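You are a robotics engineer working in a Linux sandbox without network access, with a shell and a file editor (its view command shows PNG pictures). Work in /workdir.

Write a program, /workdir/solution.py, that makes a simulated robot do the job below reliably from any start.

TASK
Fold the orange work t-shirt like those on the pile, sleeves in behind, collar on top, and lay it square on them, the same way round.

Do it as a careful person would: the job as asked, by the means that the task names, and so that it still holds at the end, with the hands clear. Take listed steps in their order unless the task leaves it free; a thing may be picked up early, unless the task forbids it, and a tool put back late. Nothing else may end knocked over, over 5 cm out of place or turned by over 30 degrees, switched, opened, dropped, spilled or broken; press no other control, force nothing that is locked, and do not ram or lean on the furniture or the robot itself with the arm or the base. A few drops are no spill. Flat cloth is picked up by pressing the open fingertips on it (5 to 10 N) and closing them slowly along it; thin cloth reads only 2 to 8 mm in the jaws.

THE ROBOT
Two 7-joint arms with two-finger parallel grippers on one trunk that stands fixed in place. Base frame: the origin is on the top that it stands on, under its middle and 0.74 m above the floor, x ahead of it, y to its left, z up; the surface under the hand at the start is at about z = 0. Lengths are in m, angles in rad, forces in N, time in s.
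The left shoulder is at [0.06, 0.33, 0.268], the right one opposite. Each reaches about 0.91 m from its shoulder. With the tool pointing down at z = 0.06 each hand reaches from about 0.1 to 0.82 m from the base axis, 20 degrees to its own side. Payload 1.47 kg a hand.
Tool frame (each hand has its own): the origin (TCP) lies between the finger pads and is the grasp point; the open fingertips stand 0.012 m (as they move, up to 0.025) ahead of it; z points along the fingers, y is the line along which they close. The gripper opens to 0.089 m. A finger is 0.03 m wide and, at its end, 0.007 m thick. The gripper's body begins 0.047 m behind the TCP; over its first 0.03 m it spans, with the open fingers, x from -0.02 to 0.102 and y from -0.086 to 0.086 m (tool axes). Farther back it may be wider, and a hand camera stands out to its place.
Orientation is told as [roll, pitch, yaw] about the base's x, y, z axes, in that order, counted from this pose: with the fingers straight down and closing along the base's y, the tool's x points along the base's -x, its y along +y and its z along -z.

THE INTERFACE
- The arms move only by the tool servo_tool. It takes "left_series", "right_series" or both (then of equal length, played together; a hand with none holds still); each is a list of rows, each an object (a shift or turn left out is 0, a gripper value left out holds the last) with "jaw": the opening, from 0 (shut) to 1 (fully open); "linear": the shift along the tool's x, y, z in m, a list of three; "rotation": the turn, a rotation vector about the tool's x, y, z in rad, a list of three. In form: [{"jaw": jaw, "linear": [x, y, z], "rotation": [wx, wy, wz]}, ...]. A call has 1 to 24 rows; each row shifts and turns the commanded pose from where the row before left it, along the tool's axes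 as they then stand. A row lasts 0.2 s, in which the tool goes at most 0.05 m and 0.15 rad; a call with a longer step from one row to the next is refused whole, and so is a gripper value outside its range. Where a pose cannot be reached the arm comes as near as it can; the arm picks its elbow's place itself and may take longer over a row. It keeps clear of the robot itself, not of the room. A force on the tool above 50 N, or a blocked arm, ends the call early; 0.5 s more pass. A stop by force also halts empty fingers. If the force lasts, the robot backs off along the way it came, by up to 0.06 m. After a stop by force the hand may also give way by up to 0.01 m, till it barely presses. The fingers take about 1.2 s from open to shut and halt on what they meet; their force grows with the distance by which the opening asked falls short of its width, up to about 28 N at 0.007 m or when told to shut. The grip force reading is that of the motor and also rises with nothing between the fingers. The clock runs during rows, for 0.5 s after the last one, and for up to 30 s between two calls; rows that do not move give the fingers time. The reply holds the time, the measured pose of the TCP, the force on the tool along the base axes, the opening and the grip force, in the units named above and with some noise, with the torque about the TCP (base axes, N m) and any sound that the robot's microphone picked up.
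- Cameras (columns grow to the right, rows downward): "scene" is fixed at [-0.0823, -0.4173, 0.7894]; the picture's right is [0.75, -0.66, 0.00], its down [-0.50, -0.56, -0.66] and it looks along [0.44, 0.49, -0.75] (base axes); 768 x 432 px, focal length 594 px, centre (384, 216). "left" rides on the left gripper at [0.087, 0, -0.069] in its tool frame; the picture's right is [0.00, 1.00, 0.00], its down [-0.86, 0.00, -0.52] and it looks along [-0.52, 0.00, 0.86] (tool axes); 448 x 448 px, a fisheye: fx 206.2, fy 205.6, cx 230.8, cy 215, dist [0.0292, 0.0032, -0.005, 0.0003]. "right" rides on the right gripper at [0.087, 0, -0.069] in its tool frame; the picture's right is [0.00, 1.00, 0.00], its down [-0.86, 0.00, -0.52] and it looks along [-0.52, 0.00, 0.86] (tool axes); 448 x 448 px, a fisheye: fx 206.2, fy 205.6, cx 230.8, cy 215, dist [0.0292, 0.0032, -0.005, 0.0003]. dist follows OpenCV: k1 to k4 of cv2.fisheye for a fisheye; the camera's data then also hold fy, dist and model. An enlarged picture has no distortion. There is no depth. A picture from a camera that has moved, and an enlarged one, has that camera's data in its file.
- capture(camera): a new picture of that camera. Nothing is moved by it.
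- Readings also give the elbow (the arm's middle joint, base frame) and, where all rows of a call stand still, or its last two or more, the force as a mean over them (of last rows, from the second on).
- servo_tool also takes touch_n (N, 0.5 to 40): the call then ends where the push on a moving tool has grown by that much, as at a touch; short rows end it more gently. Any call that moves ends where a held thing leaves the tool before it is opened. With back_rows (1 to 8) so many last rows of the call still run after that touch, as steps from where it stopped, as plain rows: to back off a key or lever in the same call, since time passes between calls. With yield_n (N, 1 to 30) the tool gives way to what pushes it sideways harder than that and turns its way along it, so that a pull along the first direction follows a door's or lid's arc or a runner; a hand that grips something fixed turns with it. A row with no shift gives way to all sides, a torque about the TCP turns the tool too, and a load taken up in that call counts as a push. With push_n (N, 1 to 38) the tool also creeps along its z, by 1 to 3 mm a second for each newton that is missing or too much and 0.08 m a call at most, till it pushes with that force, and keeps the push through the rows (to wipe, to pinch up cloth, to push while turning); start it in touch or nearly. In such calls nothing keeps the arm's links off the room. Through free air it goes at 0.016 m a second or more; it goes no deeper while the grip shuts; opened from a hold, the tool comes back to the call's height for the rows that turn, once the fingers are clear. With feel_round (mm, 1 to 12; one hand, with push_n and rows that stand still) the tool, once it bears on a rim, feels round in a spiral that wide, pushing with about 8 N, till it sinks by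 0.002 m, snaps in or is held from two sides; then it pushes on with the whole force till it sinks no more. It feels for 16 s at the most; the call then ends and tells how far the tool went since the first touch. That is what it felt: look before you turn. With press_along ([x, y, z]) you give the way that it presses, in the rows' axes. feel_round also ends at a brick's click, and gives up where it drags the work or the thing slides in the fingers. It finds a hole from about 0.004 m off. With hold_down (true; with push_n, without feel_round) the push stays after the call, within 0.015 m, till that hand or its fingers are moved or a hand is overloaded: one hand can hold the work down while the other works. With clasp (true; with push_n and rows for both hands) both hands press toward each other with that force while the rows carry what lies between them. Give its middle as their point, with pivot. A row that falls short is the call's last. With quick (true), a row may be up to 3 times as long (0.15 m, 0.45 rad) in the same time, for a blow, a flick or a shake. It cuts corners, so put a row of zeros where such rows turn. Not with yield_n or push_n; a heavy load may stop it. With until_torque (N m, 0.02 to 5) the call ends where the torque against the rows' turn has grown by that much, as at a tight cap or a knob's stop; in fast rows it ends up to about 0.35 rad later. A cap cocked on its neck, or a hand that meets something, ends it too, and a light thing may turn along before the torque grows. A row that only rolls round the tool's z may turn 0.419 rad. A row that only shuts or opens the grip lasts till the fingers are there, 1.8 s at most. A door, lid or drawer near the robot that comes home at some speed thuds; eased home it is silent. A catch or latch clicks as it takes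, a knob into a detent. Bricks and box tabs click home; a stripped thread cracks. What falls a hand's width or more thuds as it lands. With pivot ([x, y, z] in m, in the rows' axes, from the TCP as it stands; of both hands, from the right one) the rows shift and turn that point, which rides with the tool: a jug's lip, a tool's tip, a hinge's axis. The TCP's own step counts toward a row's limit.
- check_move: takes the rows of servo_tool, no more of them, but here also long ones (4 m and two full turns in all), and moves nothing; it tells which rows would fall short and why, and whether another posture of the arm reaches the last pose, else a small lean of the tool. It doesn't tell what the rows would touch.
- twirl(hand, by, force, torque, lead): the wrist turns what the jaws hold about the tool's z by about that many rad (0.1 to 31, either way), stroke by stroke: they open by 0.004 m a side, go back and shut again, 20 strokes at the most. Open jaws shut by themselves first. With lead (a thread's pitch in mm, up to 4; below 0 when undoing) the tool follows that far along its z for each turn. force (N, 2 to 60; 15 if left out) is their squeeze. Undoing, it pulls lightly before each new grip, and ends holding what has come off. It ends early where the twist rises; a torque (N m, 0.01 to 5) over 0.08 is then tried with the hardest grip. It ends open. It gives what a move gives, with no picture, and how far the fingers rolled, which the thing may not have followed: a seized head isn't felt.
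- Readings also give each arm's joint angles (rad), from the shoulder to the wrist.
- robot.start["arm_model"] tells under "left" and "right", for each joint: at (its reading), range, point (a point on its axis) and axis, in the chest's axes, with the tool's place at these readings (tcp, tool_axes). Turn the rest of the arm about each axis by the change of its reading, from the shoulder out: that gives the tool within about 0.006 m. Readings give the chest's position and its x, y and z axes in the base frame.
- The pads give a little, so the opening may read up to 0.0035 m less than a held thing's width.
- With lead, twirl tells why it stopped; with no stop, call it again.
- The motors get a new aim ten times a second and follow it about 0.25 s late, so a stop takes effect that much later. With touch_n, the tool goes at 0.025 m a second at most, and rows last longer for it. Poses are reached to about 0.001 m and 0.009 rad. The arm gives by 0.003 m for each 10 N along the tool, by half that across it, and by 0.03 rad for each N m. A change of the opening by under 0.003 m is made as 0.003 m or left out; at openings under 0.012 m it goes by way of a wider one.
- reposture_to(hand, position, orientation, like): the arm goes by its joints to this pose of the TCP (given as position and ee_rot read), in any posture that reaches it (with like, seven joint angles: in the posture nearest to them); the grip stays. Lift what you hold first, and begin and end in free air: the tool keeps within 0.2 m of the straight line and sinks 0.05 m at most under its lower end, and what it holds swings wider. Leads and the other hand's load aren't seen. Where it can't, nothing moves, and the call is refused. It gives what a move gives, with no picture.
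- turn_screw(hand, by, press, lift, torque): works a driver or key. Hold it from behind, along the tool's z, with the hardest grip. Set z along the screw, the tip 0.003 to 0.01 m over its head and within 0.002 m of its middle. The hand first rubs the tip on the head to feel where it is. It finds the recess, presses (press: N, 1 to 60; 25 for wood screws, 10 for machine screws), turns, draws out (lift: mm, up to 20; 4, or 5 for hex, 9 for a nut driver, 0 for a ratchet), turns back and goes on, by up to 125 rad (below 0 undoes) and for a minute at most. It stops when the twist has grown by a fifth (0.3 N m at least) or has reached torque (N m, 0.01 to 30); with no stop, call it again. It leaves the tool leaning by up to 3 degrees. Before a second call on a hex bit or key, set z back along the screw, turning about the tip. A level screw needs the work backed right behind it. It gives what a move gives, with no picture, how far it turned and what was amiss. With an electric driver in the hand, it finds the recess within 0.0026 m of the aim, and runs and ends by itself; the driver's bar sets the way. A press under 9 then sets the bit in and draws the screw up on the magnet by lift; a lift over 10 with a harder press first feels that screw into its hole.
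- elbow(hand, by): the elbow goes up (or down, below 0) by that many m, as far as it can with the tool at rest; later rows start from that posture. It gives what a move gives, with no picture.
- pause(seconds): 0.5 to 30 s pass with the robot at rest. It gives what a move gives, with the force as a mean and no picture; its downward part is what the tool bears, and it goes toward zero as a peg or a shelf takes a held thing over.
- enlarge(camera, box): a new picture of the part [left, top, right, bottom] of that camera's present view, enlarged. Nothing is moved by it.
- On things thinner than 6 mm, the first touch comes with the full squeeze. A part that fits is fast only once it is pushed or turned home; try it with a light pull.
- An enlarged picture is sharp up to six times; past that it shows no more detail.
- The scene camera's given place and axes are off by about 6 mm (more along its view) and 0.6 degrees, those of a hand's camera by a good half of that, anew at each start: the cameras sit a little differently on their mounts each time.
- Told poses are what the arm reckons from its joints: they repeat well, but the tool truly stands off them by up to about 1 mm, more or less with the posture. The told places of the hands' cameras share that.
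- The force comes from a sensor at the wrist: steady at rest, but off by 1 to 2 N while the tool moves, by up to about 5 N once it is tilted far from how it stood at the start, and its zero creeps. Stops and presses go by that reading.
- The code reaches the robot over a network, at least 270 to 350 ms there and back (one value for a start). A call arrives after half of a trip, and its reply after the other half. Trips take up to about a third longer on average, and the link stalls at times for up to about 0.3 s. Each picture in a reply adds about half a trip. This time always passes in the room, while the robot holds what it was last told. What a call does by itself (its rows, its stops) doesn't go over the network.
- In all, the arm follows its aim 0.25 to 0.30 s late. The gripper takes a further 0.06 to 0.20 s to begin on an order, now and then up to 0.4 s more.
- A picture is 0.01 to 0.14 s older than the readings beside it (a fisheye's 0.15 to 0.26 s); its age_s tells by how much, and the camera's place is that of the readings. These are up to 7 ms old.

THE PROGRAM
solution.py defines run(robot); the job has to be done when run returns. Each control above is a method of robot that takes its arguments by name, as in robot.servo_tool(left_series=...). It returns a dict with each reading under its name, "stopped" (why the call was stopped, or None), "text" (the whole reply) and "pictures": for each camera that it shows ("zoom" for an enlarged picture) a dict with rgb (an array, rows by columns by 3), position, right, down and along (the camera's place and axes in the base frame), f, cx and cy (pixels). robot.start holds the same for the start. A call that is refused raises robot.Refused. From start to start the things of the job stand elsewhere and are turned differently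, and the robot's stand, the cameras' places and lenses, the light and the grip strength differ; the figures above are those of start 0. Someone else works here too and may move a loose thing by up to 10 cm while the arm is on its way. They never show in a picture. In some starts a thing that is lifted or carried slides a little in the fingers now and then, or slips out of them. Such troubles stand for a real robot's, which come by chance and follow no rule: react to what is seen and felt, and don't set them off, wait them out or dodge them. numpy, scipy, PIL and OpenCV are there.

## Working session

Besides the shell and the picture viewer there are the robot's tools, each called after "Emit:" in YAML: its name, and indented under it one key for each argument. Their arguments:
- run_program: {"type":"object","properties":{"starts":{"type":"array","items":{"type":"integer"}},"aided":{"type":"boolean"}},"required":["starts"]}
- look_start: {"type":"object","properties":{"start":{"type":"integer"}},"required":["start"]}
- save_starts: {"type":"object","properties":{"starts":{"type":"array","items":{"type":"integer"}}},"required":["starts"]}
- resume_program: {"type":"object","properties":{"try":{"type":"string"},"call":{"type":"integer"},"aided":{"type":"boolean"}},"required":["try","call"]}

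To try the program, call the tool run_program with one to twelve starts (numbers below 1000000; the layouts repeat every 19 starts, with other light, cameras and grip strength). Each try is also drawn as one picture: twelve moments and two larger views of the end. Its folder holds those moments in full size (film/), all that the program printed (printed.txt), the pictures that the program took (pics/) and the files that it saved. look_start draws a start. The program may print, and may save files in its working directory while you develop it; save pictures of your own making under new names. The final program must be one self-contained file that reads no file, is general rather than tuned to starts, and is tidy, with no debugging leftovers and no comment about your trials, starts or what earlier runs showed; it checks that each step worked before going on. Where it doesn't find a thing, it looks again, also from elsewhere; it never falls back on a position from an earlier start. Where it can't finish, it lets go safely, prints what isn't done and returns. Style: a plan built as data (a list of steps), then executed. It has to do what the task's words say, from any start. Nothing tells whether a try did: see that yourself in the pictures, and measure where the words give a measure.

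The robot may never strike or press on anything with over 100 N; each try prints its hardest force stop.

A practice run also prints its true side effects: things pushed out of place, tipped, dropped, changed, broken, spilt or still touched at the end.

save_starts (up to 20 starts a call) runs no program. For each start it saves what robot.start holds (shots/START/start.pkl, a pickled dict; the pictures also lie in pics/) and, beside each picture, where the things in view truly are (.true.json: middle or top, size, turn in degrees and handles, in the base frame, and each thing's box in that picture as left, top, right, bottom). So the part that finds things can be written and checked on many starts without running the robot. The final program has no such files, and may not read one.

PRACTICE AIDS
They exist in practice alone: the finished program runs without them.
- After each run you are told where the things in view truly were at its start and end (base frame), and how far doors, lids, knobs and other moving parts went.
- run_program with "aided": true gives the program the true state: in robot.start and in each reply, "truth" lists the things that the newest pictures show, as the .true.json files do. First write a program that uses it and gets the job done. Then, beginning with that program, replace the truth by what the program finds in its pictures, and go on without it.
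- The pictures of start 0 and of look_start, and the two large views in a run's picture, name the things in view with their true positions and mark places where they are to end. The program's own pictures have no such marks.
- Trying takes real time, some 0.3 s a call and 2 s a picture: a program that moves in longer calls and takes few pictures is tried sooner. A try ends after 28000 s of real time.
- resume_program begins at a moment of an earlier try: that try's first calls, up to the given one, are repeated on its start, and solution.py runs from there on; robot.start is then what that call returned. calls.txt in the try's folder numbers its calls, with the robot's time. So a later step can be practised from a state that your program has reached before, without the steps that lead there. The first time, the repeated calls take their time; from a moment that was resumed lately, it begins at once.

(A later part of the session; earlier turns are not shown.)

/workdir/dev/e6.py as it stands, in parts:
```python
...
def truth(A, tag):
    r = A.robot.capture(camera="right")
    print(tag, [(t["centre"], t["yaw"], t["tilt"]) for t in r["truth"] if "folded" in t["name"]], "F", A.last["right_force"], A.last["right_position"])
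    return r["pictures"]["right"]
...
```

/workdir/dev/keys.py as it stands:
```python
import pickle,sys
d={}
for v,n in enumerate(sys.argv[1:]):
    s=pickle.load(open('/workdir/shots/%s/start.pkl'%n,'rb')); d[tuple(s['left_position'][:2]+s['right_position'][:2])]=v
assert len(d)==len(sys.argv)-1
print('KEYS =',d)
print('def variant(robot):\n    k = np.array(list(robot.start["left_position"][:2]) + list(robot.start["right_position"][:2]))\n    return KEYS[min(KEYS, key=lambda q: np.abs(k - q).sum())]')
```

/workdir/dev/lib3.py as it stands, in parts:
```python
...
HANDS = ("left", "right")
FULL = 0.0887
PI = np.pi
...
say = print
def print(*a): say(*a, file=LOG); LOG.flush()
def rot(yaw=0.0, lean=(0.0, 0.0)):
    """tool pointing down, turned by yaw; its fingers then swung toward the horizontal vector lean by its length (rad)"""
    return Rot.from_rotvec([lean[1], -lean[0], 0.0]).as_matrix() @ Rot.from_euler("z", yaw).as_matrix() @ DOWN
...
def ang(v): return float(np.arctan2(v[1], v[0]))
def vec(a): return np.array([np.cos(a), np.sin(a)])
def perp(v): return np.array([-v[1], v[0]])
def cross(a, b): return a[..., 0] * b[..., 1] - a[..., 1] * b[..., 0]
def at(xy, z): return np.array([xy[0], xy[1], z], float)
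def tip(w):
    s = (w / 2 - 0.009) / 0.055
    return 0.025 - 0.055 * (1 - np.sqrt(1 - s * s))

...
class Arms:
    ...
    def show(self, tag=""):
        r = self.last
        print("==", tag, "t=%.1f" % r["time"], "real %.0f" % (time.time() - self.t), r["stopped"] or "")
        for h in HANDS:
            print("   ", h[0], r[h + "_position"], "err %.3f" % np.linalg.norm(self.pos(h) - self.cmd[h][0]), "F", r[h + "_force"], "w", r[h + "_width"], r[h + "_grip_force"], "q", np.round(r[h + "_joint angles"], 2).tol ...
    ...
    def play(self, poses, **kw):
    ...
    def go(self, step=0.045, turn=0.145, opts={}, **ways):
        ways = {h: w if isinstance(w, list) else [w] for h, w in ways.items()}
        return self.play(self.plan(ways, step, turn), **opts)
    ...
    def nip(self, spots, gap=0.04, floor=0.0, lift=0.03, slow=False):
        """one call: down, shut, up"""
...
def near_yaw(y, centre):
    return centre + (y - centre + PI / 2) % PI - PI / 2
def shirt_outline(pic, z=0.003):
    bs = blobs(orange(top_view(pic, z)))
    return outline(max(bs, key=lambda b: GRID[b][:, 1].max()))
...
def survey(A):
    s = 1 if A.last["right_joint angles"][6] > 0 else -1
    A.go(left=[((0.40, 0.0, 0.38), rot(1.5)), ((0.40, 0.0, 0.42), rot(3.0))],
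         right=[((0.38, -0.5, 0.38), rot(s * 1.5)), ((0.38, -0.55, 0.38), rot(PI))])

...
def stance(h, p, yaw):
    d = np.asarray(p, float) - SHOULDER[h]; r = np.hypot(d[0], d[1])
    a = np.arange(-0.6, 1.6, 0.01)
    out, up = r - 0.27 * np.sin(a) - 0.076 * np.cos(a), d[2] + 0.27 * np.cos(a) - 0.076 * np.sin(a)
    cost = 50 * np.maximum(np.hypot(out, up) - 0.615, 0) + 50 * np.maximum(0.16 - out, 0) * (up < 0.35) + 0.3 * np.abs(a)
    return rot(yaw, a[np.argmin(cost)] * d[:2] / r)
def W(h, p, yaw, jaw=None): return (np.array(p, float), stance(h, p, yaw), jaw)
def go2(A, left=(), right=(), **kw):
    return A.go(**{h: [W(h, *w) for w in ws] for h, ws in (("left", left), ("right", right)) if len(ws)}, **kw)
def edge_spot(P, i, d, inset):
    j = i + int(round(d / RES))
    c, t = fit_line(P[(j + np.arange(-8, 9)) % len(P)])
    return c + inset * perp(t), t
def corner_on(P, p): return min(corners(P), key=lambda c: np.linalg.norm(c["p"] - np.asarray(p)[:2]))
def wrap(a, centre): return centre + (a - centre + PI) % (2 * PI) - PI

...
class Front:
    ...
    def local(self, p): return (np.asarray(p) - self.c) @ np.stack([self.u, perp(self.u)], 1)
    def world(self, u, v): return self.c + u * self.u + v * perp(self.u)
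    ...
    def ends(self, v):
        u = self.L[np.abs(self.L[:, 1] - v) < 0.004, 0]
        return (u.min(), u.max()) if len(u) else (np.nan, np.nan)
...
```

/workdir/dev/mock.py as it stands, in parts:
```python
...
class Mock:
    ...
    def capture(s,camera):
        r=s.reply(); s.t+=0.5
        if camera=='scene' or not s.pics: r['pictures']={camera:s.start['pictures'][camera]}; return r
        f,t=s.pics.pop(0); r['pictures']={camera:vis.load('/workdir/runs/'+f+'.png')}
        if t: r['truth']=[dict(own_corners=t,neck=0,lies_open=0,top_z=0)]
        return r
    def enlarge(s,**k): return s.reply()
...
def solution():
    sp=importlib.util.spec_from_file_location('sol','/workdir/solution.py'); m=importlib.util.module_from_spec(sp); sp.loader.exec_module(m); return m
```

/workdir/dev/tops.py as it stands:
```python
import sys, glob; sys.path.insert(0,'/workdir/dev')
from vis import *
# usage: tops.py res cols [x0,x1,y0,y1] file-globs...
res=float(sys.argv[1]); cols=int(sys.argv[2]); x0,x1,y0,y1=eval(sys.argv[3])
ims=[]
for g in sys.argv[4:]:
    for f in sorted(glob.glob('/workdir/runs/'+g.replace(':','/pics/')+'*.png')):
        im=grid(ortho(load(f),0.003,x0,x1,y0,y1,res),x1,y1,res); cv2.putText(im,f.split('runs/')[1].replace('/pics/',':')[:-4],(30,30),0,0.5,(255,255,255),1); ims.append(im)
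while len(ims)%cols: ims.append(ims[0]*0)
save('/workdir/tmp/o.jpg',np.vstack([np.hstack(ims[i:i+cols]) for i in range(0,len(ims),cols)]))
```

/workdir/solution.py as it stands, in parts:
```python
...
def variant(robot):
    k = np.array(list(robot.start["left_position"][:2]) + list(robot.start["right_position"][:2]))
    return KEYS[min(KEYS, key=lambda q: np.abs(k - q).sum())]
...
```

View /workdir/tmp/o.jpg

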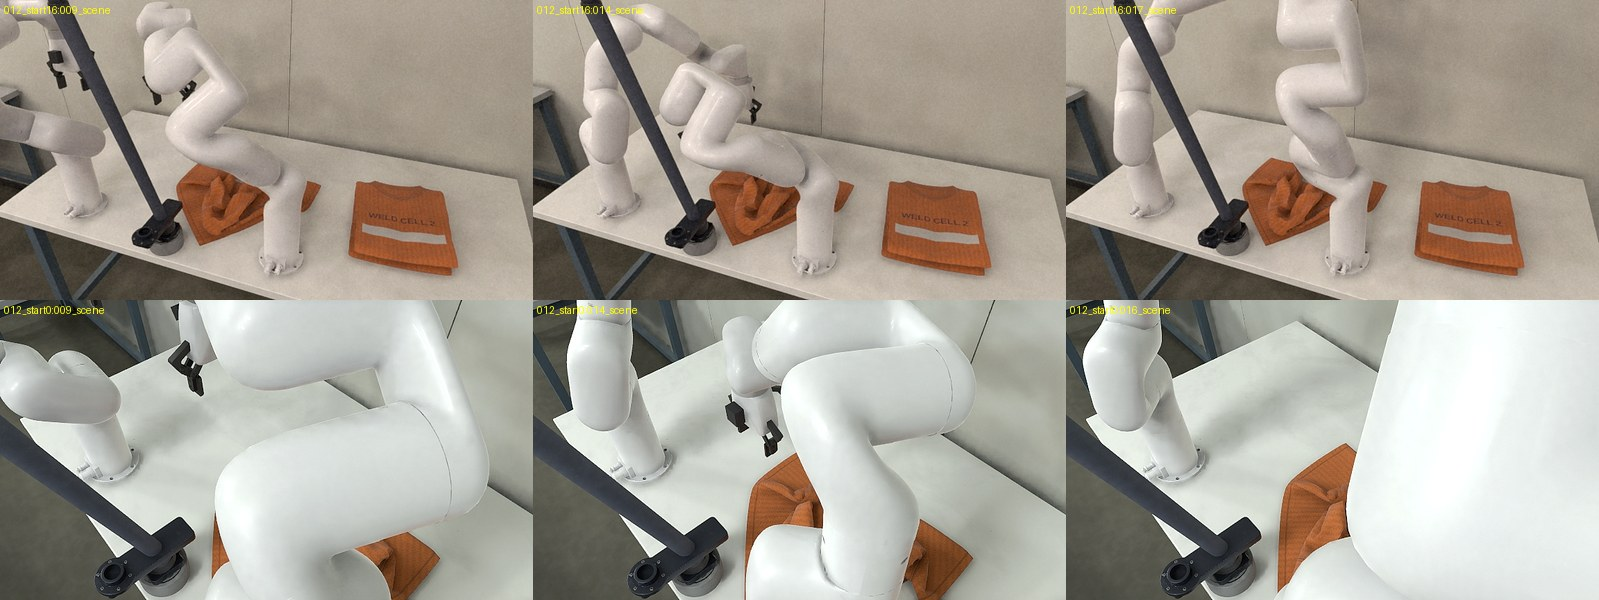

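```bash
cd /workdir; cat > dev/lib4.py <<'E'
H = PI / 2
def grab(A, spots, gap=0.04, floor=0.0, lift=0.03):
    poses = {}
    for h, xy in spots.items():
        R = A.cmd[h][1]; z = floor + low(R, gap); top = max(A.cmd[h][0][2] - z, 0.02)
        poses[h] = [(at(xy, z + dz), R, gap) for dz in (0.5 * top + 0.006, 0.01, 0.004, 0.0)]
    A.play(poses); A.show("pressed")
    for h, xy in spots.items():
        R = A.cmd[h][1]; z = floor + low(R, gap)
        poses[h] = [(at(xy, z), R, 0.0), (at(xy, z + 0.002), R, 0.0), (at(xy, z + 0.012), R, 0.0), (at(xy, z + lift), R, 0.0)]
    A.play(poses); A.show("grabbed")
def low(R, w):
    """height of the TCP when the lowest fingertip corner touches z = 0"""
    return -R[2, 2] * tip(w) + abs(R[2, 0]) * 0.012 + abs(R[2, 1]) * w / 2
def upright(h, p, yaw):
    """stance, but leaning only about the closing line"""
    R = stance(h, p, yaw); n = vec(yaw)
    return rot(yaw, np.arcsin(R[:2, 2] @ n) * n)
def pair(A, w, yaw0, pts, **kw):
    go2(A, **{h: [(at(np.array(p) + sg * w * vec(a), z), yaw0[h] + a) for p, a, z in pts] for h, sg in (("left", 1), ("right", -1))}, **kw)
def yaw_of(A, h):
    R = A.cmd[h][1]; t = R[:, 2]; ax = np.cross(t, (0, 0, -1)); s = np.linalg.norm(ax)
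    Q = Rot.from_rotvec(ax / (s + 1e-12) * np.arcsin(min(s, 1))).as_matrix() @ R
    return ang(-Q[:2, 0])
def let_go(A, hands, then={}, gap=0.04, back=(0, 0)):
    A.go(**{h: [(None, None, gap), (A.cmd[h][0] + at(back, 0.03),), (A.cmd[h][0] + at(back, 0.1),)] + [W(h, *w) for w in then.get(h, [])] for h in hands})
def pile_pose(A, near, z=0.036):
    r = A.robot.capture(camera="right")
    print("    PTRUTH", [(t["centre"], t["yaw"] + 90, t["tilt"]) for t in r.get("truth", []) if "folded" in t["name"]])
    for t in r.get("truth", []):
        if "own_corners" in t: print("    TRUTH", t)
    F = Front(r["pictures"]["right"], z, np.array(near) - (0.078, 0), (1, 0)); print("    PILE", F.world(0.078, 0).round(3), F)
    return F
def shove(A, c, a, side, goal, a_goal, yaw, w=FULL, z=0.019, before=[], after=[]):
    half = 0.186 if abs(np.cos(side)) > 0.5 else 0.143
    d = np.asarray(goal) - c; s = np.linalg.norm(d)
    off = -half * np.tan(wrap(ang(d) - side - (a + a_goal) / 2, 0)) - 0.016 * (a_goal - a) / max(s, 0.05)
    off = np.clip(off, -0.07, 0.07); print("shove", np.round(c, 3), round(a, 2), np.round(goal, 3), round(a_goal, 2), "off %.3f" % off)
    def spot(t, back=0.0):
        n = vec(a + (a_goal - a) * t + side)
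        return c + d * t - (half + 0.016 + back) * n + off * perp(n)
    R = lambda t: rot(yaw + (a_goal - a) * t)
    A.go(right=[W("right", *b) for b in before] + [(at(spot(0, 0.03), 0.13), R(0), w), (at(spot(0, 0.03), z + 0.02),)])
    n = int(np.ceil(s / 0.025))
    A.go(step=0.028, right=[(at(spot(0, 0.03), z),), (at(spot(0, 0.012), z),), (at(spot(0), z),)] + [(at(spot(i / n), z), R(i / n)) for i in range(1, n + 1)] + [(None,), (at(spot(1, 0.02), z),)]); A.show("shoved")
    A.go(right=[(at(spot(1, 0.02), 0.14),)] + [W("right", *b) for b in after])
def above(c, z=0.38): return (min(c[0] + 0.09, 0.46), c[1], z)
E
cat > dev/e7.py <<'E'
def run(robot):
    A = Arms(robot); var = variant(robot); say("variant", var)
    #      shoulder grasp, v, hem inset, k half, k side
    how, vs, db, k1, k2 = [("u", 0.185, 0.10, 0.325, 0.32), ("keep", 0.195, 0.10, 0.337, 0.32), ("v", 0.185, 0.10, 0.337, 0.32), ("u", 0.15, 0.10, 0.337, 0.32),
                           ("u", 0.185, 0.06, 0.325, 0.33), ("keep", 0.195, 0.06, 0.337, 0.33), ("v", 0.15, 0.10, 0.347, 0.33), ("u", 0.185, 0.10, 0.31, 0.31),
                           ("keep", 0.195, 0.10, 0.32, 0.31), ("v", 0.185, 0.06, 0.32, 0.31), ("u", 0.17, 0.06, 0.325, 0.32), ("u", 0.20, 0.10, 0.32, 0.33)][var]
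    say(how, vs, db, k1, k2)
    survey(A)
    PL = shirt_outline(A.look("left"))
    s = corner_on(PL, A.truth["own_corners"][2])
    pile = pile_pose(A, (0.25, -0.63)); c0, a0 = pile.world(0.078, 0), ang(pile.u)
    g, t = edge_spot(PL, s["i"], 0.18, 0.018)
    ys = near_yaw(ang(t) + H, PI + 0.3)
    go2(A, right=[(at(g, 0.12), ys, 0.04), (at(g, 0.045), ys)], left=[((0.3, 0.17, 0.36), 2.6)])
    A.nip({"right": g})
    go2(A, step=0.04, right=[((0.5, -0.19, 0.16), ys - 0.4), ((0.55, -0.16, 0.34), 2.3)]); A.show("pulled")
    P = shirt_outline(A.look("left"))
    b = corner_on(P, A.truth["own_corners"][1])
    g, t = edge_spot(P, b["i"], -db, 0.016); yaw = near_yaw(ang(t) + H, 2.7); print(b, g, yaw)
    go2(A, left=[(at(g + [0.02, 0.02], 0.2), yaw, 0.04), (at(g, 0.09), yaw)]); A.show("over B")
    P = shirt_outline(A.look("left")); b = corner_on(P, b["p"])
    g2, t = edge_spot(P, b["i"], -db, 0.016); print(g, g2)
    A.nip({"left": g2 if np.linalg.norm(g2 - g) < 0.025 else g})
    yl = 0.42; yr = yl - 0.586; up = db - 0.036; zl = 0.68 - db
    go2(A, left=[((0.3, 0.17, 0.22), 2.0), ((0.36, yl - 0.07, 0.42), H), ((0.42, yl, zl + 0.02), H), ((0.58, yl, zl), H)],
        right=[((0.45, -0.18, 0.38), 1.9), ((0.38, yr, 0.5), H), ((0.42, yr, zl + 0.02 + up), H), ((0.56, yr, zl + up), H)])
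    go2(A, step=0.035, left=[((0.58, yl, zl - 0.16), H), ((0.185 + up, yl, 0.03), H)], right=[((0.56, yr, zl - 0.16 + up), H), ((0.175, yr, 0.03), H)]); A.show("laid")
    look = {"left": [((0.45, 0.25, 0.3), 2.3), ((0.47, 0.02, 0.40), PI)], "right": [((0.2, -0.2, 0.15), H)]}
    let_go(A, ["left"] if how == "keep" else HANDS, look)
    F = Front(A.look("left"), 0.005, (0.38, 0.02), (0, -1)); print("LAID", F); A.show("looked")
    inset = 0.028 if how == "u" else 0.016
    spot = lambda v: F.world(min(F.ends(v)[1], 0.27 - 0.3 * abs(v)) - inset, v)
    yaw = near_yaw(ang(F.u) + (H if how == "u" else 0), PI if how == "u" else H)
    gl = spot(min(vs, 0.58 - F.top[0]))
    if how == "keep":
        gr = A.cmd["right"][0][:2]
        go2(A, left=[(at(gl, 0.12), yaw), (at(gl, 0.05), yaw)]); grab(A, {"left": gl})
    else:
        gr = spot(-vs)
        A.go(left=[W("left", at(gl, 0.12), yaw), (at(gl, 0.05), upright("left", at(gl, 0.02), yaw))], right=[W("right", at(gr, 0.12), yaw), (at(gr, 0.05), upright("right", at(gr, 0.02), yaw))])
        grab(A, {"left": gl, "right": gr})
    print("spots", F.local(gl), F.local(gr))
    m, w, a = (gl + gr) / 2, np.linalg.norm(gl - gr) / 2 + 0.003, ang(gl - gr)
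    y0 = {"left": yaw - a, "right": (H if how == "keep" else yaw) - a}
    yc = 0.29; top = np.array([0.535, yc]); X = np.array([1.0, 0])
    pair(A, w, y0, [(m + (0.02, 0.12), a + 0.1, 0.25), ((0.42, 0.12), 0.7, 0.48), ((0.46, 0.24), 1.3, 0.67), (top - 0.03 * X, H, 0.69)], step=0.04); A.show("hang"); A.look("scene")
    rev = top - (k1 - 0.03 + 0.01) * X
    pair(A, w, y0, [(rev + (0.62 - k1) * X, H, 0.62), (rev, H, k1), (top, H, 0.035)], step=0.035); A.show("halved")
    let_go(A, HANDS, {"left": [((0.47, yc, 0.42), PI)], "right": [((0.42, -0.15, 0.3), PI)]})
    F = Front(A.look("left"), 0.01, (0.35, yc), (1, 0)); print("HALF", F); A.show("half")
    print("hem", F.local(np.array(A.truth["own_corners"])[:, :2]).round(3).tolist())
    # the pile comes over
    a1 = np.clip(0.1, a0 - 0.2, a0 + 0.2); mid = c0 + (0.385 - c0[0]) / np.cos((a0 + a1) / 2) * vec((a0 + a1) / 2)
    shove(A, c0, a0, 0, mid, a1, a0, before=[((0.3, -0.55, 0.25), 1.5)], after=[((0.3, mid[1], 0.26), 1.5), (above(mid), 2.6)])
    pile = pile_pose(A, mid); c, a = pile.world(0.078, 0), ang(pile.u)
    c1 = np.array([0.385, -0.16])
    shove(A, c, a, H, c1, 0.08, a + H, after=[(above(c1), PI)])
    pile = pile_pose(A, c1); c1, a1 = pile.world(0.078, 0), ang(pile.u); A.show("pile here")
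    # side fold
    v = -0.143; us = F.ends(v)[0]; u1 = min(2 * us + 0.385, 0.205)
    gl, gr = F.world(u1, v), F.world(us + 0.02, v); yaw = near_yaw(ang(F.u), PI); print("side spots", us, u1)
    A.go(left=[W("left", at(gl, 0.2), yaw, 0.04), (at(gl, 0.05), upright("left", at(gl, 0.02), yaw))], right=[W("right", at(gr + (0.02, -0.06), 0.2), yaw, 0.04), (at(gr, 0.05), upright("right", at(gr, 0.02), yaw))])
    grab(A, {"left": gl, "right": gr}, floor=0.001)
    m, w, a = (gl + gr) / 2, np.linalg.norm(gl - gr) / 2 + 0.003, ang(gl - gr)
    y0 = {"left": yaw - a, "right": yaw - a}
    e = c1 + (-0.178 + 0.02 + w) * pile.u - 0.141 * perp(pile.u); d = -perp(pile.u); z0 = 0.039
    rev = e - (k2 - 0.03 + 0.02) * d
    pair(A, w, y0, [(m + (0, 0.06), a, 0.25), (m + (0, 0.02), a, 0.56), (rev + 0.22 * d, a1, 0.61)], step=0.04); A.show("hang2"); A.look("scene")
    pair(A, w, y0, [(rev + 0.22 * d, a1, z0 + k2 + 0.22), (rev, a1, z0 + k2)], step=0.035); A.look("scene")
    pair(A, w, y0, [(e, a1, z0 + 0.035)], step=0.03); A.show("tucked"); A.look("scene")
    let_go(A, HANDS, {"left": [((0.48, 0.05, 0.3), PI), ((0.42, 0.3, 0.36), PI)], "right": [((0.3, -0.33, 0.25), PI), (above(c1, 0.40), PI)]})
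    G = pile_pose(A, c1, 0.055); A.show("stack"); A.look("scene")
    robot.enlarge(camera="right", box=[90, 50, 370, 330])
    L = pile.local(G.P) - (0.078, 0); print("BOX", L.min(0).round(3), L.max(0).round(3), "stripe", pile.local(G.c).round(3))
    rel = G.local(c1), a1 - ang(G.u)
    # and back
    t = (0.37 - c0[0]) / np.cos(a0); mid = c0 + t * vec(a0)
    shove(A, c1, a1, -H, mid, a0, a1 + 3 * H, after=[(above(mid), PI)])
    G = pile_pose(A, mid, 0.055); c, a = G.world(*rel[0]), ang(G.u) + rel[1]
    shove(A, c, a, PI, c0, a0, a, w=0.065, z=0.031, before=[((0.5, c[1], 0.28), 1.5)], after=[(at(c0 + (0.15, 0), 0.28), 1.5), (above(c0), PI)])
    G = pile_pose(A, c0, 0.055); print("HOME", G.world(*rel[0]) - c0, ang(G.u) + rel[1] - a0); A.show("end"); A.look("scene")
E
(cat dev/lib3.py dev/lib4.py; python3 dev/keys.py 16 0 11 10 4 17 14 3 5 8 12 13; cat dev/e7.py) > solution.py
cat > tmp/t3.py <<'E'
import sys; sys.path.insert(0,'/workdir/dev')
from mock import *
import copy
def shifted(f,dx,dy):
    return (f,None,dx,dy)
_cap=Mock.capture
def cap(s,camera):
    if camera=='scene': return _cap(s,camera)
    it=s.pics[0]; s.pics[0]=it[:2]; r=_cap(s,camera)
    if len(it)>2: r['pictures'][camera]['position']=np.array(r['pictures'][camera]['position'])+(it[2],it[3],it[4] if len(it)>4 else 0)
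    return r
Mock.capture=cap
for v,n in enumerate([16,0,11,10,4,17,14,3,5,8,12,13]):
    m=solution()
    T=[[0.438, 0.095, 0.002], [0.021, -0.096, 0.002], [0.423, -0.334, 0.002], [0.263, -0.047, 0.07]]; T2=[T[0],[0.08,-0.165,0],T[2],T[3]]
    R='009_start16/pics/'; pile='008_start16/pics/004_right'
    pics=[(R+'003_left',T),(pile,None),(R+'008_left',T2),(R+'011_left',None),('009_start0/pics/030_right',None),('010_start12/pics/046_right',None,0,0.38),
      (pile,None,0.07,0),(pile,None,0.07,0.47),(pile,None,0.07,0.47,0.02),(pile,None,0.06,0,0.02),(pile,None,0,0,0.02)]
    r=Mock(n,pics); m.run(r); print(v,r.calls,round(r.t))
E
python3 tmp/t3.py; grep -v "^    [lr] " tmp/log.txt | cut -c1-200
```

```text
variant 0
u 0.185 0.1 0.325 0.32
0 38 146
variant 1
keep 0.195 0.1 0.337 0.32
1 38 146
variant 2
v 0.185 0.1 0.337 0.32
2 38 146
variant 3
u 0.15 0.1 0.337 0.32
3 38 146
variant 4
u 0.185 0.06 0.325 0.33
4 39 148
variant 5
keep 0.195 0.06 0.337 0.33
5 39 148
variant 6
v 0.15 0.1 0.347 0.33
6 38 146
variant 7
u 0.185 0.1 0.31 0.31
7 39 147
variant 8
keep 0.195 0.1 0.32 0.31
8 39 147
variant 9
v 0.185 0.06 0.32 0.31
9 40 149
variant 10
u 0.17 0.06 0.325 0.32
10 39 148
variant 11
u 0.2 0.1 0.32 0.33
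11 38 146
    TRUTH [[0.438, 0.095, 0.002], [0.021, -0.096, 0.002], [0.423, -0.334, 0.002], [0.263, -0.047, 0.07]] 0 0 0
    PTRUTH []
    PILE [ 0.314 -0.625] c [237, -637] ang 8.6 stripe [231, 37] tips [[256, 70], [257, -70]]
   sides [[-139, 135], [-136, 135], [-130, 137], [-129, 132], [0, 0], [0, 0]]
   ends [[-85, 230], [-88, 255], [-89, 245], [-91, 254], [-89, 232]]
== nipped t=12.4 real 0 
== pulled t=15.2 real 0 
    TRUTH [[0.438, 0.095, 0.002], [0.08, -0.165, 0], [0.423, -0.334, 0.002], [0.263, -0.047, 0.07]] 0 0 0
{'i': np.int64(442), 'p': array([ 0.0804452 , -0.16270613]), 'back': array([0.42241281, 0.90640356]), 'fwd': array([ 0.90742232, -0.42021987]), 'angle': 1.5683783072227648} [ 0.13760396 -0.07930462] 2
== over B t=18.6 real 0 
[ 0.13760396 -0.07930462] [ 0.13544715 -0.08208107]
== nipped t=21.5 real 0 
== laid t=32.6 real 0 
LAID c [371, 17] ang -92.0 stripe [230, 35] tips [[247, 76], [252, -76]]
   sides [[-213, 159], [-197, 301], [-185, 259], [-174, 209], [-154, 223], [-143, 221]]
   ends [[-411, 221], [-419, 242], [-414, 234], [-417, 246], [-425, 234]]
== looked t=36.9 real 0 
== pressed t=42.5 real 0 
== grabbed t=44.1 real 0 
spots [0.13343992 0.2       ] [ 0.17848595 -0.2       ]
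== hang t=51.0 real 0 
== halved t=58.8 real 0 
HALF c [349, 286] ang 3.8 stripe [231, 41] tips [[260, 77], [265, -77]]
   sides [[-201, 176], [-193, 171], [-176, 152], [-141, 140], [0, 0], [0, 0]]
   ends [[-99, 237], [-103, 254], [-103, 244], [-116, 257], [-117, 245]]
== half t=62.7 real 0 
hem [[0.077, -0.196], [-0.298, -0.432], [0.034, -0.623], [-0.107, -0.326]]
shove [ 0.314 -0.625] 0.15 [ 0.385 -0.616] 0.1 off 0.011
== shoved t=72.3 real 0 
    PTRUTH []
    PILE [ 0.384 -0.625] c [307, -637] ang 8.6 stripe [231, 37] tips [[256, 70], [257, -70]]
   sides [[-139, 135], [-136, 135], [-130, 137], [-129, 132], [0, 0], [0, 0]]
   ends [[-85, 230], [-88, 255], [-89, 245], [-91, 254], [-89, 232]]
shove [ 0.384 -0.625] 0.15 [ 0.385 -0.16 ] 0.08 off 0.019
== shoved t=86.6 real 0 
    PTRUTH []
    PILE [ 0.384 -0.155] c [307, -167] ang 8.7 stripe [231, 37] tips [[256, 70], [257, -70]]
   sides [[-139, 135], [-136, 135], [-130, 137], [-129, 131], [0, 0], [0, 0]]
   ends [[-85, 231], [-88, 255], [-89, 245], [-90, 254], [-89, 232]]
== pile here t=90.2 real 1 
side spots -0.09225225027976569 0.20049549944046863
== pressed t=95.6 real 1 
== grabbed t=97.3 real 1 
== hang2 t=102.9 real 1 
== tucked t=110.6 real 1 
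    PTRUTH []
    PILE [ 0.384 -0.155] c [307, -167] ang 8.5 stripe [231, 37] tips [[256, 70], [258, -70]]
   sides [[-140, 135], [-137, 135], [-130, 137], [-131, 133], [0, 0], [0, 0]]
   ends [[-84, 231], [-88, 255], [-90, 246], [-91, 255], [-89, 232]]
== stack t=115.8 real 1 
BOX [-0.17 -0.14] [0.179 0.141] stripe [-0.001  0.   ]
shove [ 0.384 -0.155] 0.15 [ 0.37  -0.617] 0.15 off 0.026
== shoved t=126.3 real 1 
    PTRUTH []
    PILE [ 0.374 -0.625] c [297, -637] ang 8.5 stripe [231, 37] tips [[256, 70], [258, -70]]
   sides [[-140, 135], [-137, 135], [-130, 137], [-131, 133], [0, 0], [0, 0]]
   ends [[-84, 231], [-88, 255], [-90, 246], [-91, 255], [-89, 232]]
shove [ 0.374 -0.625] 0.15 [ 0.314 -0.625] 0.15 off 0.029
== shoved t=138.7 real 1 
    PTRUTH []
    PILE [ 0.314 -0.625] c [237, -637] ang 8.5 stripe [231, 37] tips [[256, 70], [258, -70]]
   sides [[-140, 135], [-137, 135], [-130, 137], [-131, 133], [0, 0], [0, 0]]
   ends [[-84, 231], [-88, 255], [-90, 246], [-91, 255], [-89, 232]]
HOME [-3.21358057e-05 -1.97005551e-05] 0.0007859082888543589
== end t=145.4 real 1 
```

```bash
cd /workdir; python3 - <<'E'
s=open('dev/e7.py').read()
s=s.replace("""    spot = lambda v: F.world(min(F.ends(v)[1], 0.27 - 0.3 * abs(v)) - inset, v)
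""","""    def spot(v):
        i = np.argmin(np.linalg.norm(F.P - F.tips[int(v < 0)], axis=1))
        return edge_spot(F.P, i, np.sign(v) * ((abs(v) - 0.075) / 0.92 + 0.3 * inset), inset)[0]
""")
s=s.replace("gl = spot(min(vs, 0.58 - F.top[0]))","gl = spot(vs)")
s=s.replace("""    m, w, a = (gl + gr) / 2, np.linalg.norm(gl - gr) / 2 + 0.003, ang(gl - gr)
    y0 = {"left": yaw - a, "right": (H""","""    m, w, a = (gl + gr) / 2, max(np.linalg.norm(gl - gr) / 2 + 0.002, vs - 0.003), ang(gl - gr)
    y0 = {"left": yaw - a, "right": (H""")
open('dev/e7.py','w').write(s)
E
(cat dev/lib3.py dev/lib4.py; python3 dev/keys.py 16 0 11 10 4 17 14 3 5 8 12 13; cat dev/e7.py) > solution.py; python3 tmp/t3.py | tail -1; grep spots tmp/log.txt
```

```text
11 38 146
spots [0.15175118 0.16842542] [ 0.17884202 -0.19030568]
side spots -0.09225225027976569 0.20049549944046863
```

Emit:
run_program:
  starts: [16,0,11,10,4,17,14,3,5,8,12,13]
  aided: true

```text
start 16: the program ran to its end; ended at 173 s after 57 calls; force stops 0; side effects: none; picture: runs/013_start16/film.png
truly, at the start (base frame, m): orange work t-shirt middle [0.246, -0.125, 0.017], its own corners (two of the hem, then the upper outer ends) [[0.438, 0.095, 0.002], [0.021, -0.096, 0.002], [0.423, -0.334, 0.002], [0.263, -0.047, 0.07]], the middle of its top edge [0.282, -0.175, 0.04], 35% lying open; folded orange t-shirt middle [0.312, -0.628, 0.029], turned -82.0 degrees; folded orange t-shirt middle [0.314, -0.616, 0.009], turned -85.0 degrees
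truly, at the end (base frame, m): orange work t-shirt middle [0.294, -0.66, 0.046], its own corners (two of the hem, then the upper outer ends) [[0.441, -0.568, 0.041], [0.452, -0.732, 0.044], [0.327, -0.767, 0.045], [0.333, -0.651, 0.04]], the middle of its top edge [0.409, -0.628, 0.052], 29% lying open; folded orange t-shirt middle [0.318, -0.627, 0.029], turned -81.0 degrees; folded orange t-shirt middle [0.328, -0.618, 0.009], turned -82.0 degrees
variant 0
u 0.185 0.1 0.325 0.32

start 0: the program ran to its end; ended at 179 s after 59 calls; force stops 0; side effects: none; picture: runs/013_start0/film.png
truly, at the start (base frame, m): orange work t-shirt middle [0.244, -0.136, 0.017], its own corners (two of the hem, then the upper outer ends) [[0.412, 0.103, 0.002], [0.017, -0.131, 0.002], [0.442, -0.325, 0.002], [0.253, -0.057, 0.07]], the middle of its top edge [0.286, -0.182, 0.04], 35% lying open
truly, at the end (base frame, m): orange work t-shirt middle [0.203, -0.566, 0.046], its own corners (two of the hem, then the upper outer ends) [[0.166, -0.594, 0.041], [0.168, -0.477, 0.059], [0.336, -0.606, 0.042], [0.282, -0.64, 0.043]], the middle of its top edge [0.423, -0.649, 0.041], 35% lying open; folded orange t-shirt middle [0.274, -0.594, 0.029], turned -106.0 degrees; folded orange t-shirt middle [0.316, -0.6, 0.009], turned -106.0 degrees
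variant 1
keep 0.195 0.1 0.337 0.32

start 11: the program ran to its end; ended at 183 s after 61 calls; force stops 0; side effects: none; picture: runs/013_start11/film.png
truly, at the start (base frame, m): orange work t-shirt middle [0.217, -0.156, 0.017], its own corners (two of the hem, then the upper outer ends) [[0.43, 0.044, 0.002], [-0.003, -0.107, 0.002], [0.374, -0.381, 0.002], [0.242, -0.08, 0.07]], the middle of its top edge [0.249, -0.21, 0.04], 35% lying open; folded orange t-shirt middle [0.184, -0.664, 0.029], turned -97.0 degrees; folded orange t-shirt middle [0.188, -0.664, 0.009], turned -100.0 degrees
truly, at the end (base frame, m): orange work t-shirt middle [0.096, -0.633, 0.044], its own corners (two of the hem, then the upper outer ends) [[0.021, -0.683, 0.041], [-0.048, -0.495, 0.002], [0.251, -0.643, 0.047], [0.185, -0.704, 0.04]], the middle of its top edge [0.332, -0.669, 0.041], 34% lying open; folded orange t-shirt middle [0.182, -0.651, 0.029], turned -97.0 degrees; folded orange t-shirt middle [0.193, -0.659, 0.009], turned -96.0 degrees
variant 2
v 0.185 0.1 0.337 0.32

start 10: the program ran to its end; ended at 187 s after 59 calls; force stops 0; side effects: none; picture: runs/013_start10/film.png
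truly, at the start (base frame, m): orange work t-shirt middle [0.233, -0.147, 0.017], its own corners (two of the hem, then the upper outer ends) [[0.355, 0.118, 0.002], [0.009, -0.183, 0.002], [0.462, -0.297, 0.002], [0.228, -0.067, 0.07]], the middle of its top edge [0.283, -0.185, 0.04], 35% lying open; folded orange t-shirt middle [0.166, -0.571, 0.029], turned -92.0 degrees; folded orange t-shirt middle [0.171, -0.57, 0.009], turned -95.0 degrees
truly, at the end (base frame, m): orange work t-shirt middle [0.079, -0.563, 0.053], its own corners (two of the hem, then the upper outer ends) [[0.069, -0.642, 0.041], [-0.028, -0.499, 0.024], [0.168, -0.555, 0.051], [0.111, -0.616, 0.04]], the middle of its top edge [0.288, -0.578, 0.041], 29% lying open; folded orange t-shirt middle [0.171, -0.576, 0.029], turned -92.0 degrees; folded orange t-shirt middle [0.182, -0.577, 0.009], turned -92.0 degrees
variant 3
u 0.15 0.1 0.337 0.32

start 4: the program ran to its end; ended at 183 s after 60 calls; force stops 0; side effects: none; picture: runs/013_start4/film.png
truly, at the start (base frame, m): orange work t-shirt middle [0.234, -0.158, 0.017], its own corners (two of the hem, then the upper outer ends) [[0.352, 0.109, 0.002], [0.011, -0.198, 0.002], [0.466, -0.305, 0.002], [0.227, -0.079, 0.07]], the middle of its top edge [0.284, -0.196, 0.04], 35% lying open; folded orange t-shirt middle [0.304, -0.689, 0.029], turned -82.0 degrees; folded orange t-shirt middle [0.307, -0.677, 0.009], turned -84.0 degrees
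truly, at the end (base frame, m): orange work t-shirt middle [0.22, -0.678, 0.049], its own corners (two of the hem, then the upper outer ends) [[0.189, -0.751, 0.043], [0.107, -0.594, 0.037], [0.281, -0.638, 0.048], [0.34, -0.657, 0.057]], the middle of its top edge [0.448, -0.706, 0.041], 33% lying open; folded orange t-shirt middle [0.308, -0.683, 0.029], turned -83.0 degrees; folded orange t-shirt middle [0.326, -0.674, 0.009], turned -83.0 degrees
variant 4
u 0.185 0.06 0.325 0.33

start 17: the program ran to its end; ended at 174 s after 56 calls; force stops 0; side effects: none; picture: runs/013_start17/film.png
truly, at the start (base frame, m): orange work t-shirt middle [0.234, -0.155, 0.017], its own corners (two of the hem, then the upper outer ends) [[0.426, 0.065, 0.002], [0.009, -0.126, 0.002], [0.411, -0.364, 0.002], [0.251, -0.077, 0.07]], the middle of its top edge [0.27, -0.205, 0.04], 35% lying open; folded orange t-shirt middle [0.27, -0.658, 0.029], turned -67.0 degrees; folded orange t-shirt middle [0.269, -0.66, 0.009], turned -70.0 degrees
truly, at the end (base frame, m): orange work t-shirt middle [0.189, -0.684, 0.041], its own corners (two of the hem, then the upper outer ends) [[0.182, -0.741, 0.041], [-0.032, -0.588, 0.002], [0.315, -0.641, 0.052], [0.298, -0.68, 0.041]], the middle of its top edge [0.428, -0.639, 0.041], 37% lying open; folded orange t-shirt middle [0.269, -0.66, 0.029], turned -68.0 degrees; folded orange t-shirt middle [0.275, -0.667, 0.009], turned -68.0 degrees
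variant 5
keep 0.195 0.06 0.337 0.33

start 14: the program crashed; ended at 169 s after 56 calls; force stops 0; side effects: shirt pile was pushed out of place; picture: runs/013_start14/film.png
truly, at the start (base frame, m): orange work t-shirt middle [0.212, -0.154, 0.017], its own corners (two of the hem, then the upper outer ends) [[0.372, 0.09, 0.002], [-0.014, -0.157, 0.002], [0.416, -0.337, 0.002], [0.218, -0.075, 0.07]], the middle of its top edge [0.255, -0.199, 0.04], 35% lying open; folded orange t-shirt middle [0.246, -0.62, 0.029], turned -85.0 degrees; folded orange t-shirt middle [0.249, -0.611, 0.009], turned -87.0 degrees
truly, at the end (base frame, m): orange work t-shirt middle [0.24, -0.633, 0.046], its own corners (two of the hem, then the upper outer ends) [[0.237, -0.657, 0.041], [0.376, -0.765, 0.037], [0.291, -0.658, 0.048], [0.316, -0.635, 0.04]], the middle of its top edge [0.45, -0.612, 0.026], 36% lying open; folded orange t-shirt middle [0.305, -0.605, 0.009], turned -86.0 degrees; folded orange t-shirt middle [0.259, -0.614, 0.029], turned -85.0 degrees
variant 6
v 0.15 0.1 0.347 0.33
Traceback (most recent call last):
  File "solution.py", line 373, in run
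    G = pile_pose(A, c0, 0.055); print("HOME", G.world(*rel[0]) - c0, ang(G.u) + rel[1] - a0); A.show("end"); A.look("scene")
  File "solution.py", line 271, in pile_pose
    F = Front(r["pictures"]["right"], z, np.array(near) - (0.078, 0), (1, 0)); print("    PILE", F.world(0.078, 0).round(3), F)
  File "solution.py", line 217, in __init__
    c, u, self.stripe, hole = min(stripes(mask), key=lambda s: np.linalg.norm(s[0] - near))
                              ~~~^^^^^^^^^^^^^^^^^^^^^^^^^^^^^^^^^^^^^^^^^^^^^^^^^^^^^^^^^^
ValueError: min() iterable argument is empty

start 3: the program crashed; ended at 139 s after 46 calls; force stops 0; side effects: shirt pile was pushed out of place; picture: runs/013_start3/film.png
truly, at the start (base frame, m): orange work t-shirt middle [0.227, -0.158, 0.017], its own corners (two of the hem, then the upper outer ends) [[0.46, 0.019, 0.002], [0.013, -0.084, 0.002], [0.359, -0.398, 0.002], [0.26, -0.085, 0.07]], the middle of its top edge [0.253, -0.215, 0.04], 35% lying open; folded orange t-shirt middle [0.208, -0.585, 0.029], turned -95.0 degrees; folded orange t-shirt middle [0.213, -0.588, 0.009], turned -97.0 degrees
truly, at the end (base frame, m): orange work t-shirt middle [0.28, -0.181, 0.06], its own corners (two of the hem, then the upper outer ends) [[0.453, -0.231, 0.041], [0.517, -0.275, 0.056], [0.335, -0.193, 0.053], [0.237, -0.255, 0.04]], the middle of its top edge [0.311, -0.044, 0.044], 26% lying open; folded orange t-shirt middle [0.372, -0.162, 0.029], turned -83.0 degrees; folded orange t-shirt middle [0.375, -0.156, 0.009], turned -85.0 degrees
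variant 7
u 0.185 0.1 0.31 0.31
Traceback (most recent call last):
  File "solution.py", line 364, in run
    G = pile_pose(A, c1, 0.055); A.show("stack"); A.look("scene")
  File "solution.py", line 271, in pile_pose
    F = Front(r["pictures"]["right"], z, np.array(near) - (0.078, 0), (1, 0)); print("    PILE", F.world(0.078, 0).round(3), F)
  File "solution.py", line 217, in __init__
    c, u, self.stripe, hole = min(stripes(mask), key=lambda s: np.linalg.norm(s[0] - near))
                              ~~~^^^^^^^^^^^^^^^^^^^^^^^^^^^^^^^^^^^^^^^^^^^^^^^^^^^^^^^^^^
ValueError: min() iterable argument is empty

start 5: the program ran to its end; ended at 185 s after 61 calls; force stops 0; side effects: none; picture: runs/013_start5/film.png
truly, at the start (base frame, m): orange work t-shirt middle [0.246, -0.171, 0.017], its own corners (two of the hem, then the upper outer ends) [[0.383, 0.087, 0.002], [0.02, -0.194, 0.002], [0.466, -0.334, 0.002], [0.245, -0.091, 0.07]], the middle of its top edge [0.293, -0.212, 0.04], 35% lying open; folded orange t-shirt middle [0.307, -0.7, 0.029], turned -91.0 degrees; folded orange t-shirt middle [0.312, -0.698, 0.009], turned -94.0 degrees
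truly, at the end (base frame, m): orange work t-shirt middle [0.251, -0.725, 0.054], its own corners (two of the hem, then the upper outer ends) [[0.366, -0.752, 0.041], [0.363, -0.759, 0.045], [0.281, -0.711, 0.062], [0.302, -0.725, 0.04]], the middle of its top edge [0.416, -0.727, 0.044], 28% lying open; folded orange t-shirt middle [0.303, -0.703, 0.029], turned -90.0 degrees; folded orange t-shirt middle [0.314, -0.702, 0.009], turned -90.0 degrees
variant 8
keep 0.195 0.1 0.32 0.31

start 8: the program crashed; ended at 180 s after 59 calls; force stops 0; side effects: none; picture: runs/013_start8/film.png
truly, at the start (base frame, m): orange work t-shirt middle [0.237, -0.145, 0.017], its own corners (two of the hem, then the upper outer ends) [[0.363, 0.118, 0.002], [0.013, -0.178, 0.002], [0.464, -0.298, 0.002], [0.233, -0.065, 0.07]], the middle of its top edge [0.286, -0.184, 0.04], 35% lying open
truly, at the end (base frame, m): orange work t-shirt middle [0.18, -0.664, 0.056], its own corners (two of the hem, then the upper outer ends) [[0.137, -0.714, 0.041], [0.054, -0.636, 0.025], [0.296, -0.658, 0.051], [0.27, -0.711, 0.04]], the middle of its top edge [0.403, -0.713, 0.041], 28% lying open; folded orange t-shirt middle [0.279, -0.688, 0.009], turned -104.0 degrees; folded orange t-shirt middle [0.256, -0.683, 0.029], turned -103.0 degrees
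variant 9
v 0.185 0.06 0.32 0.31
Traceback (most recent call last):
  File "solution.py", line 373, in run
    G = pile_pose(A, c0, 0.055); print("HOME", G.world(*rel[0]) - c0, ang(G.u) + rel[1] - a0); A.show("end"); A.look("scene")
  File "solution.py", line 271, in pile_pose
    F = Front(r["pictures"]["right"], z, np.array(near) - (0.078, 0), (1, 0)); print("    PILE", F.world(0.078, 0).round(3), F)
  File "solution.py", line 217, in __init__
    c, u, self.stripe, hole = min(stripes(mask), key=lambda s: np.linalg.norm(s[0] - near))
                              ~~~^^^^^^^^^^^^^^^^^^^^^^^^^^^^^^^^^^^^^^^^^^^^^^^^^^^^^^^^^^
ValueError: min() iterable argument is empty

start 12: the program crashed; ended at 85 s after 26 calls; force stops 1, the hardest at 50 N; side effects: none; picture: runs/013_start12/film.png
truly, at the start (base frame, m): orange work t-shirt middle [0.254, -0.155, 0.017], its own corners (two of the hem, then the upper outer ends) [[0.328, 0.128, 0.002], [0.04, -0.229, 0.002], [0.506, -0.263, 0.002], [0.235, -0.077, 0.07]], the middle of its top edge [0.309, -0.184, 0.04], 35% lying open; folded orange t-shirt middle [0.285, -0.665, 0.029], turned -99.0 degrees; folded orange t-shirt middle [0.29, -0.663, 0.009], turned -101.0 degrees
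truly, at the end (base frame, m): orange work t-shirt middle [0.466, -0.139, 0.026], its own corners (two of the hem, then the upper outer ends) [[0.521, -0.028, 0.002], [0.467, -0.2, 0.022], [0.249, -0.231, 0.001], [0.61, -0.204, 0.001]], the middle of its top edge [0.374, -0.242, 0.002], 24% lying open
variant 10
u 0.17 0.06 0.325 0.32
Traceback (most recent call last):
  File "solution.py", line 342, in run
    F = Front(A.look("left"), 0.01, (0.35, yc), (1, 0)); print("HALF", F); A.show("half")
  File "solution.py", line 217, in __init__
    c, u, self.stripe, hole = min(stripes(mask), key=lambda s: np.linalg.norm(s[0] - near))
                              ~~~^^^^^^^^^^^^^^^^^^^^^^^^^^^^^^^^^^^^^^^^^^^^^^^^^^^^^^^^^^
ValueError: min() iterable argument is empty

start 13: the program ran to its end; ended at 186 s after 61 calls; force stops 0; side effects: none; picture: runs/013_start13/film.png
truly, at the start (base frame, m): orange work t-shirt middle [0.231, -0.15, 0.017], its own corners (two of the hem, then the upper outer ends) [[0.35, 0.117, 0.002], [0.008, -0.188, 0.002], [0.462, -0.298, 0.002], [0.225, -0.07, 0.07]], the middle of its top edge [0.281, -0.187, 0.04], 35% lying open; folded orange t-shirt middle [0.298, -0.676, 0.029], turned -108.0 degrees; folded orange t-shirt middle [0.301, -0.664, 0.009], turned -111.0 degrees
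truly, at the end (base frame, m): orange work t-shirt middle [0.246, -0.687, 0.044], its own corners (two of the hem, then the upper outer ends) [[0.414, -0.658, 0.041], [0.349, -0.839, 0.049], [0.251, -0.827, 0.045], [0.265, -0.662, 0.047]], the middle of its top edge [0.392, -0.727, 0.047], 32% lying open; folded orange t-shirt middle [0.3, -0.675, 0.029], turned -108.0 degrees; folded orange t-shirt middle [0.315, -0.676, 0.009], turned -108.0 degrees
variant 11
u 0.2 0.1 0.32 0.33
```

```bash
cd /workdir; cat > dev/nth.py <<'E'
import sys, glob, subprocess
# usage: nth.py res cols box run cam index starts...   (index counts pictures of that camera after the start's)
res, cols, box, run, cam, idx = sys.argv[1:7]
a=[]
for s in sys.argv[7:]:
  for i in eval(idx+','):
    fs=sorted(glob.glob('/workdir/runs/%s_start%s/pics/*_%s.png'%(run,s,cam)))[1:]
    if -len(fs)<=i<len(fs): a.append('%s_start%s:%s'%(run,s,fs[i].split('/')[-1][:-4]))
subprocess.run(['python3','/workdir/dev/tops.py',res,cols,box]+a)
E
python3 dev/nth.py 0.002 4 "[0.05,0.72,-0.35,0.55]" 013 left 3 16 0 11 10 4 17 14 3 5 8 12 13; cp tmp/o.jpg tmp/o1.jpg;  python3 dev/nth.py 0.0018 4 "[0.08,0.72,-0.1,0.66]" 013 left 4 16 0 11 10 4 17 14 3 5 8 12 13
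```

```text
(no output)
```

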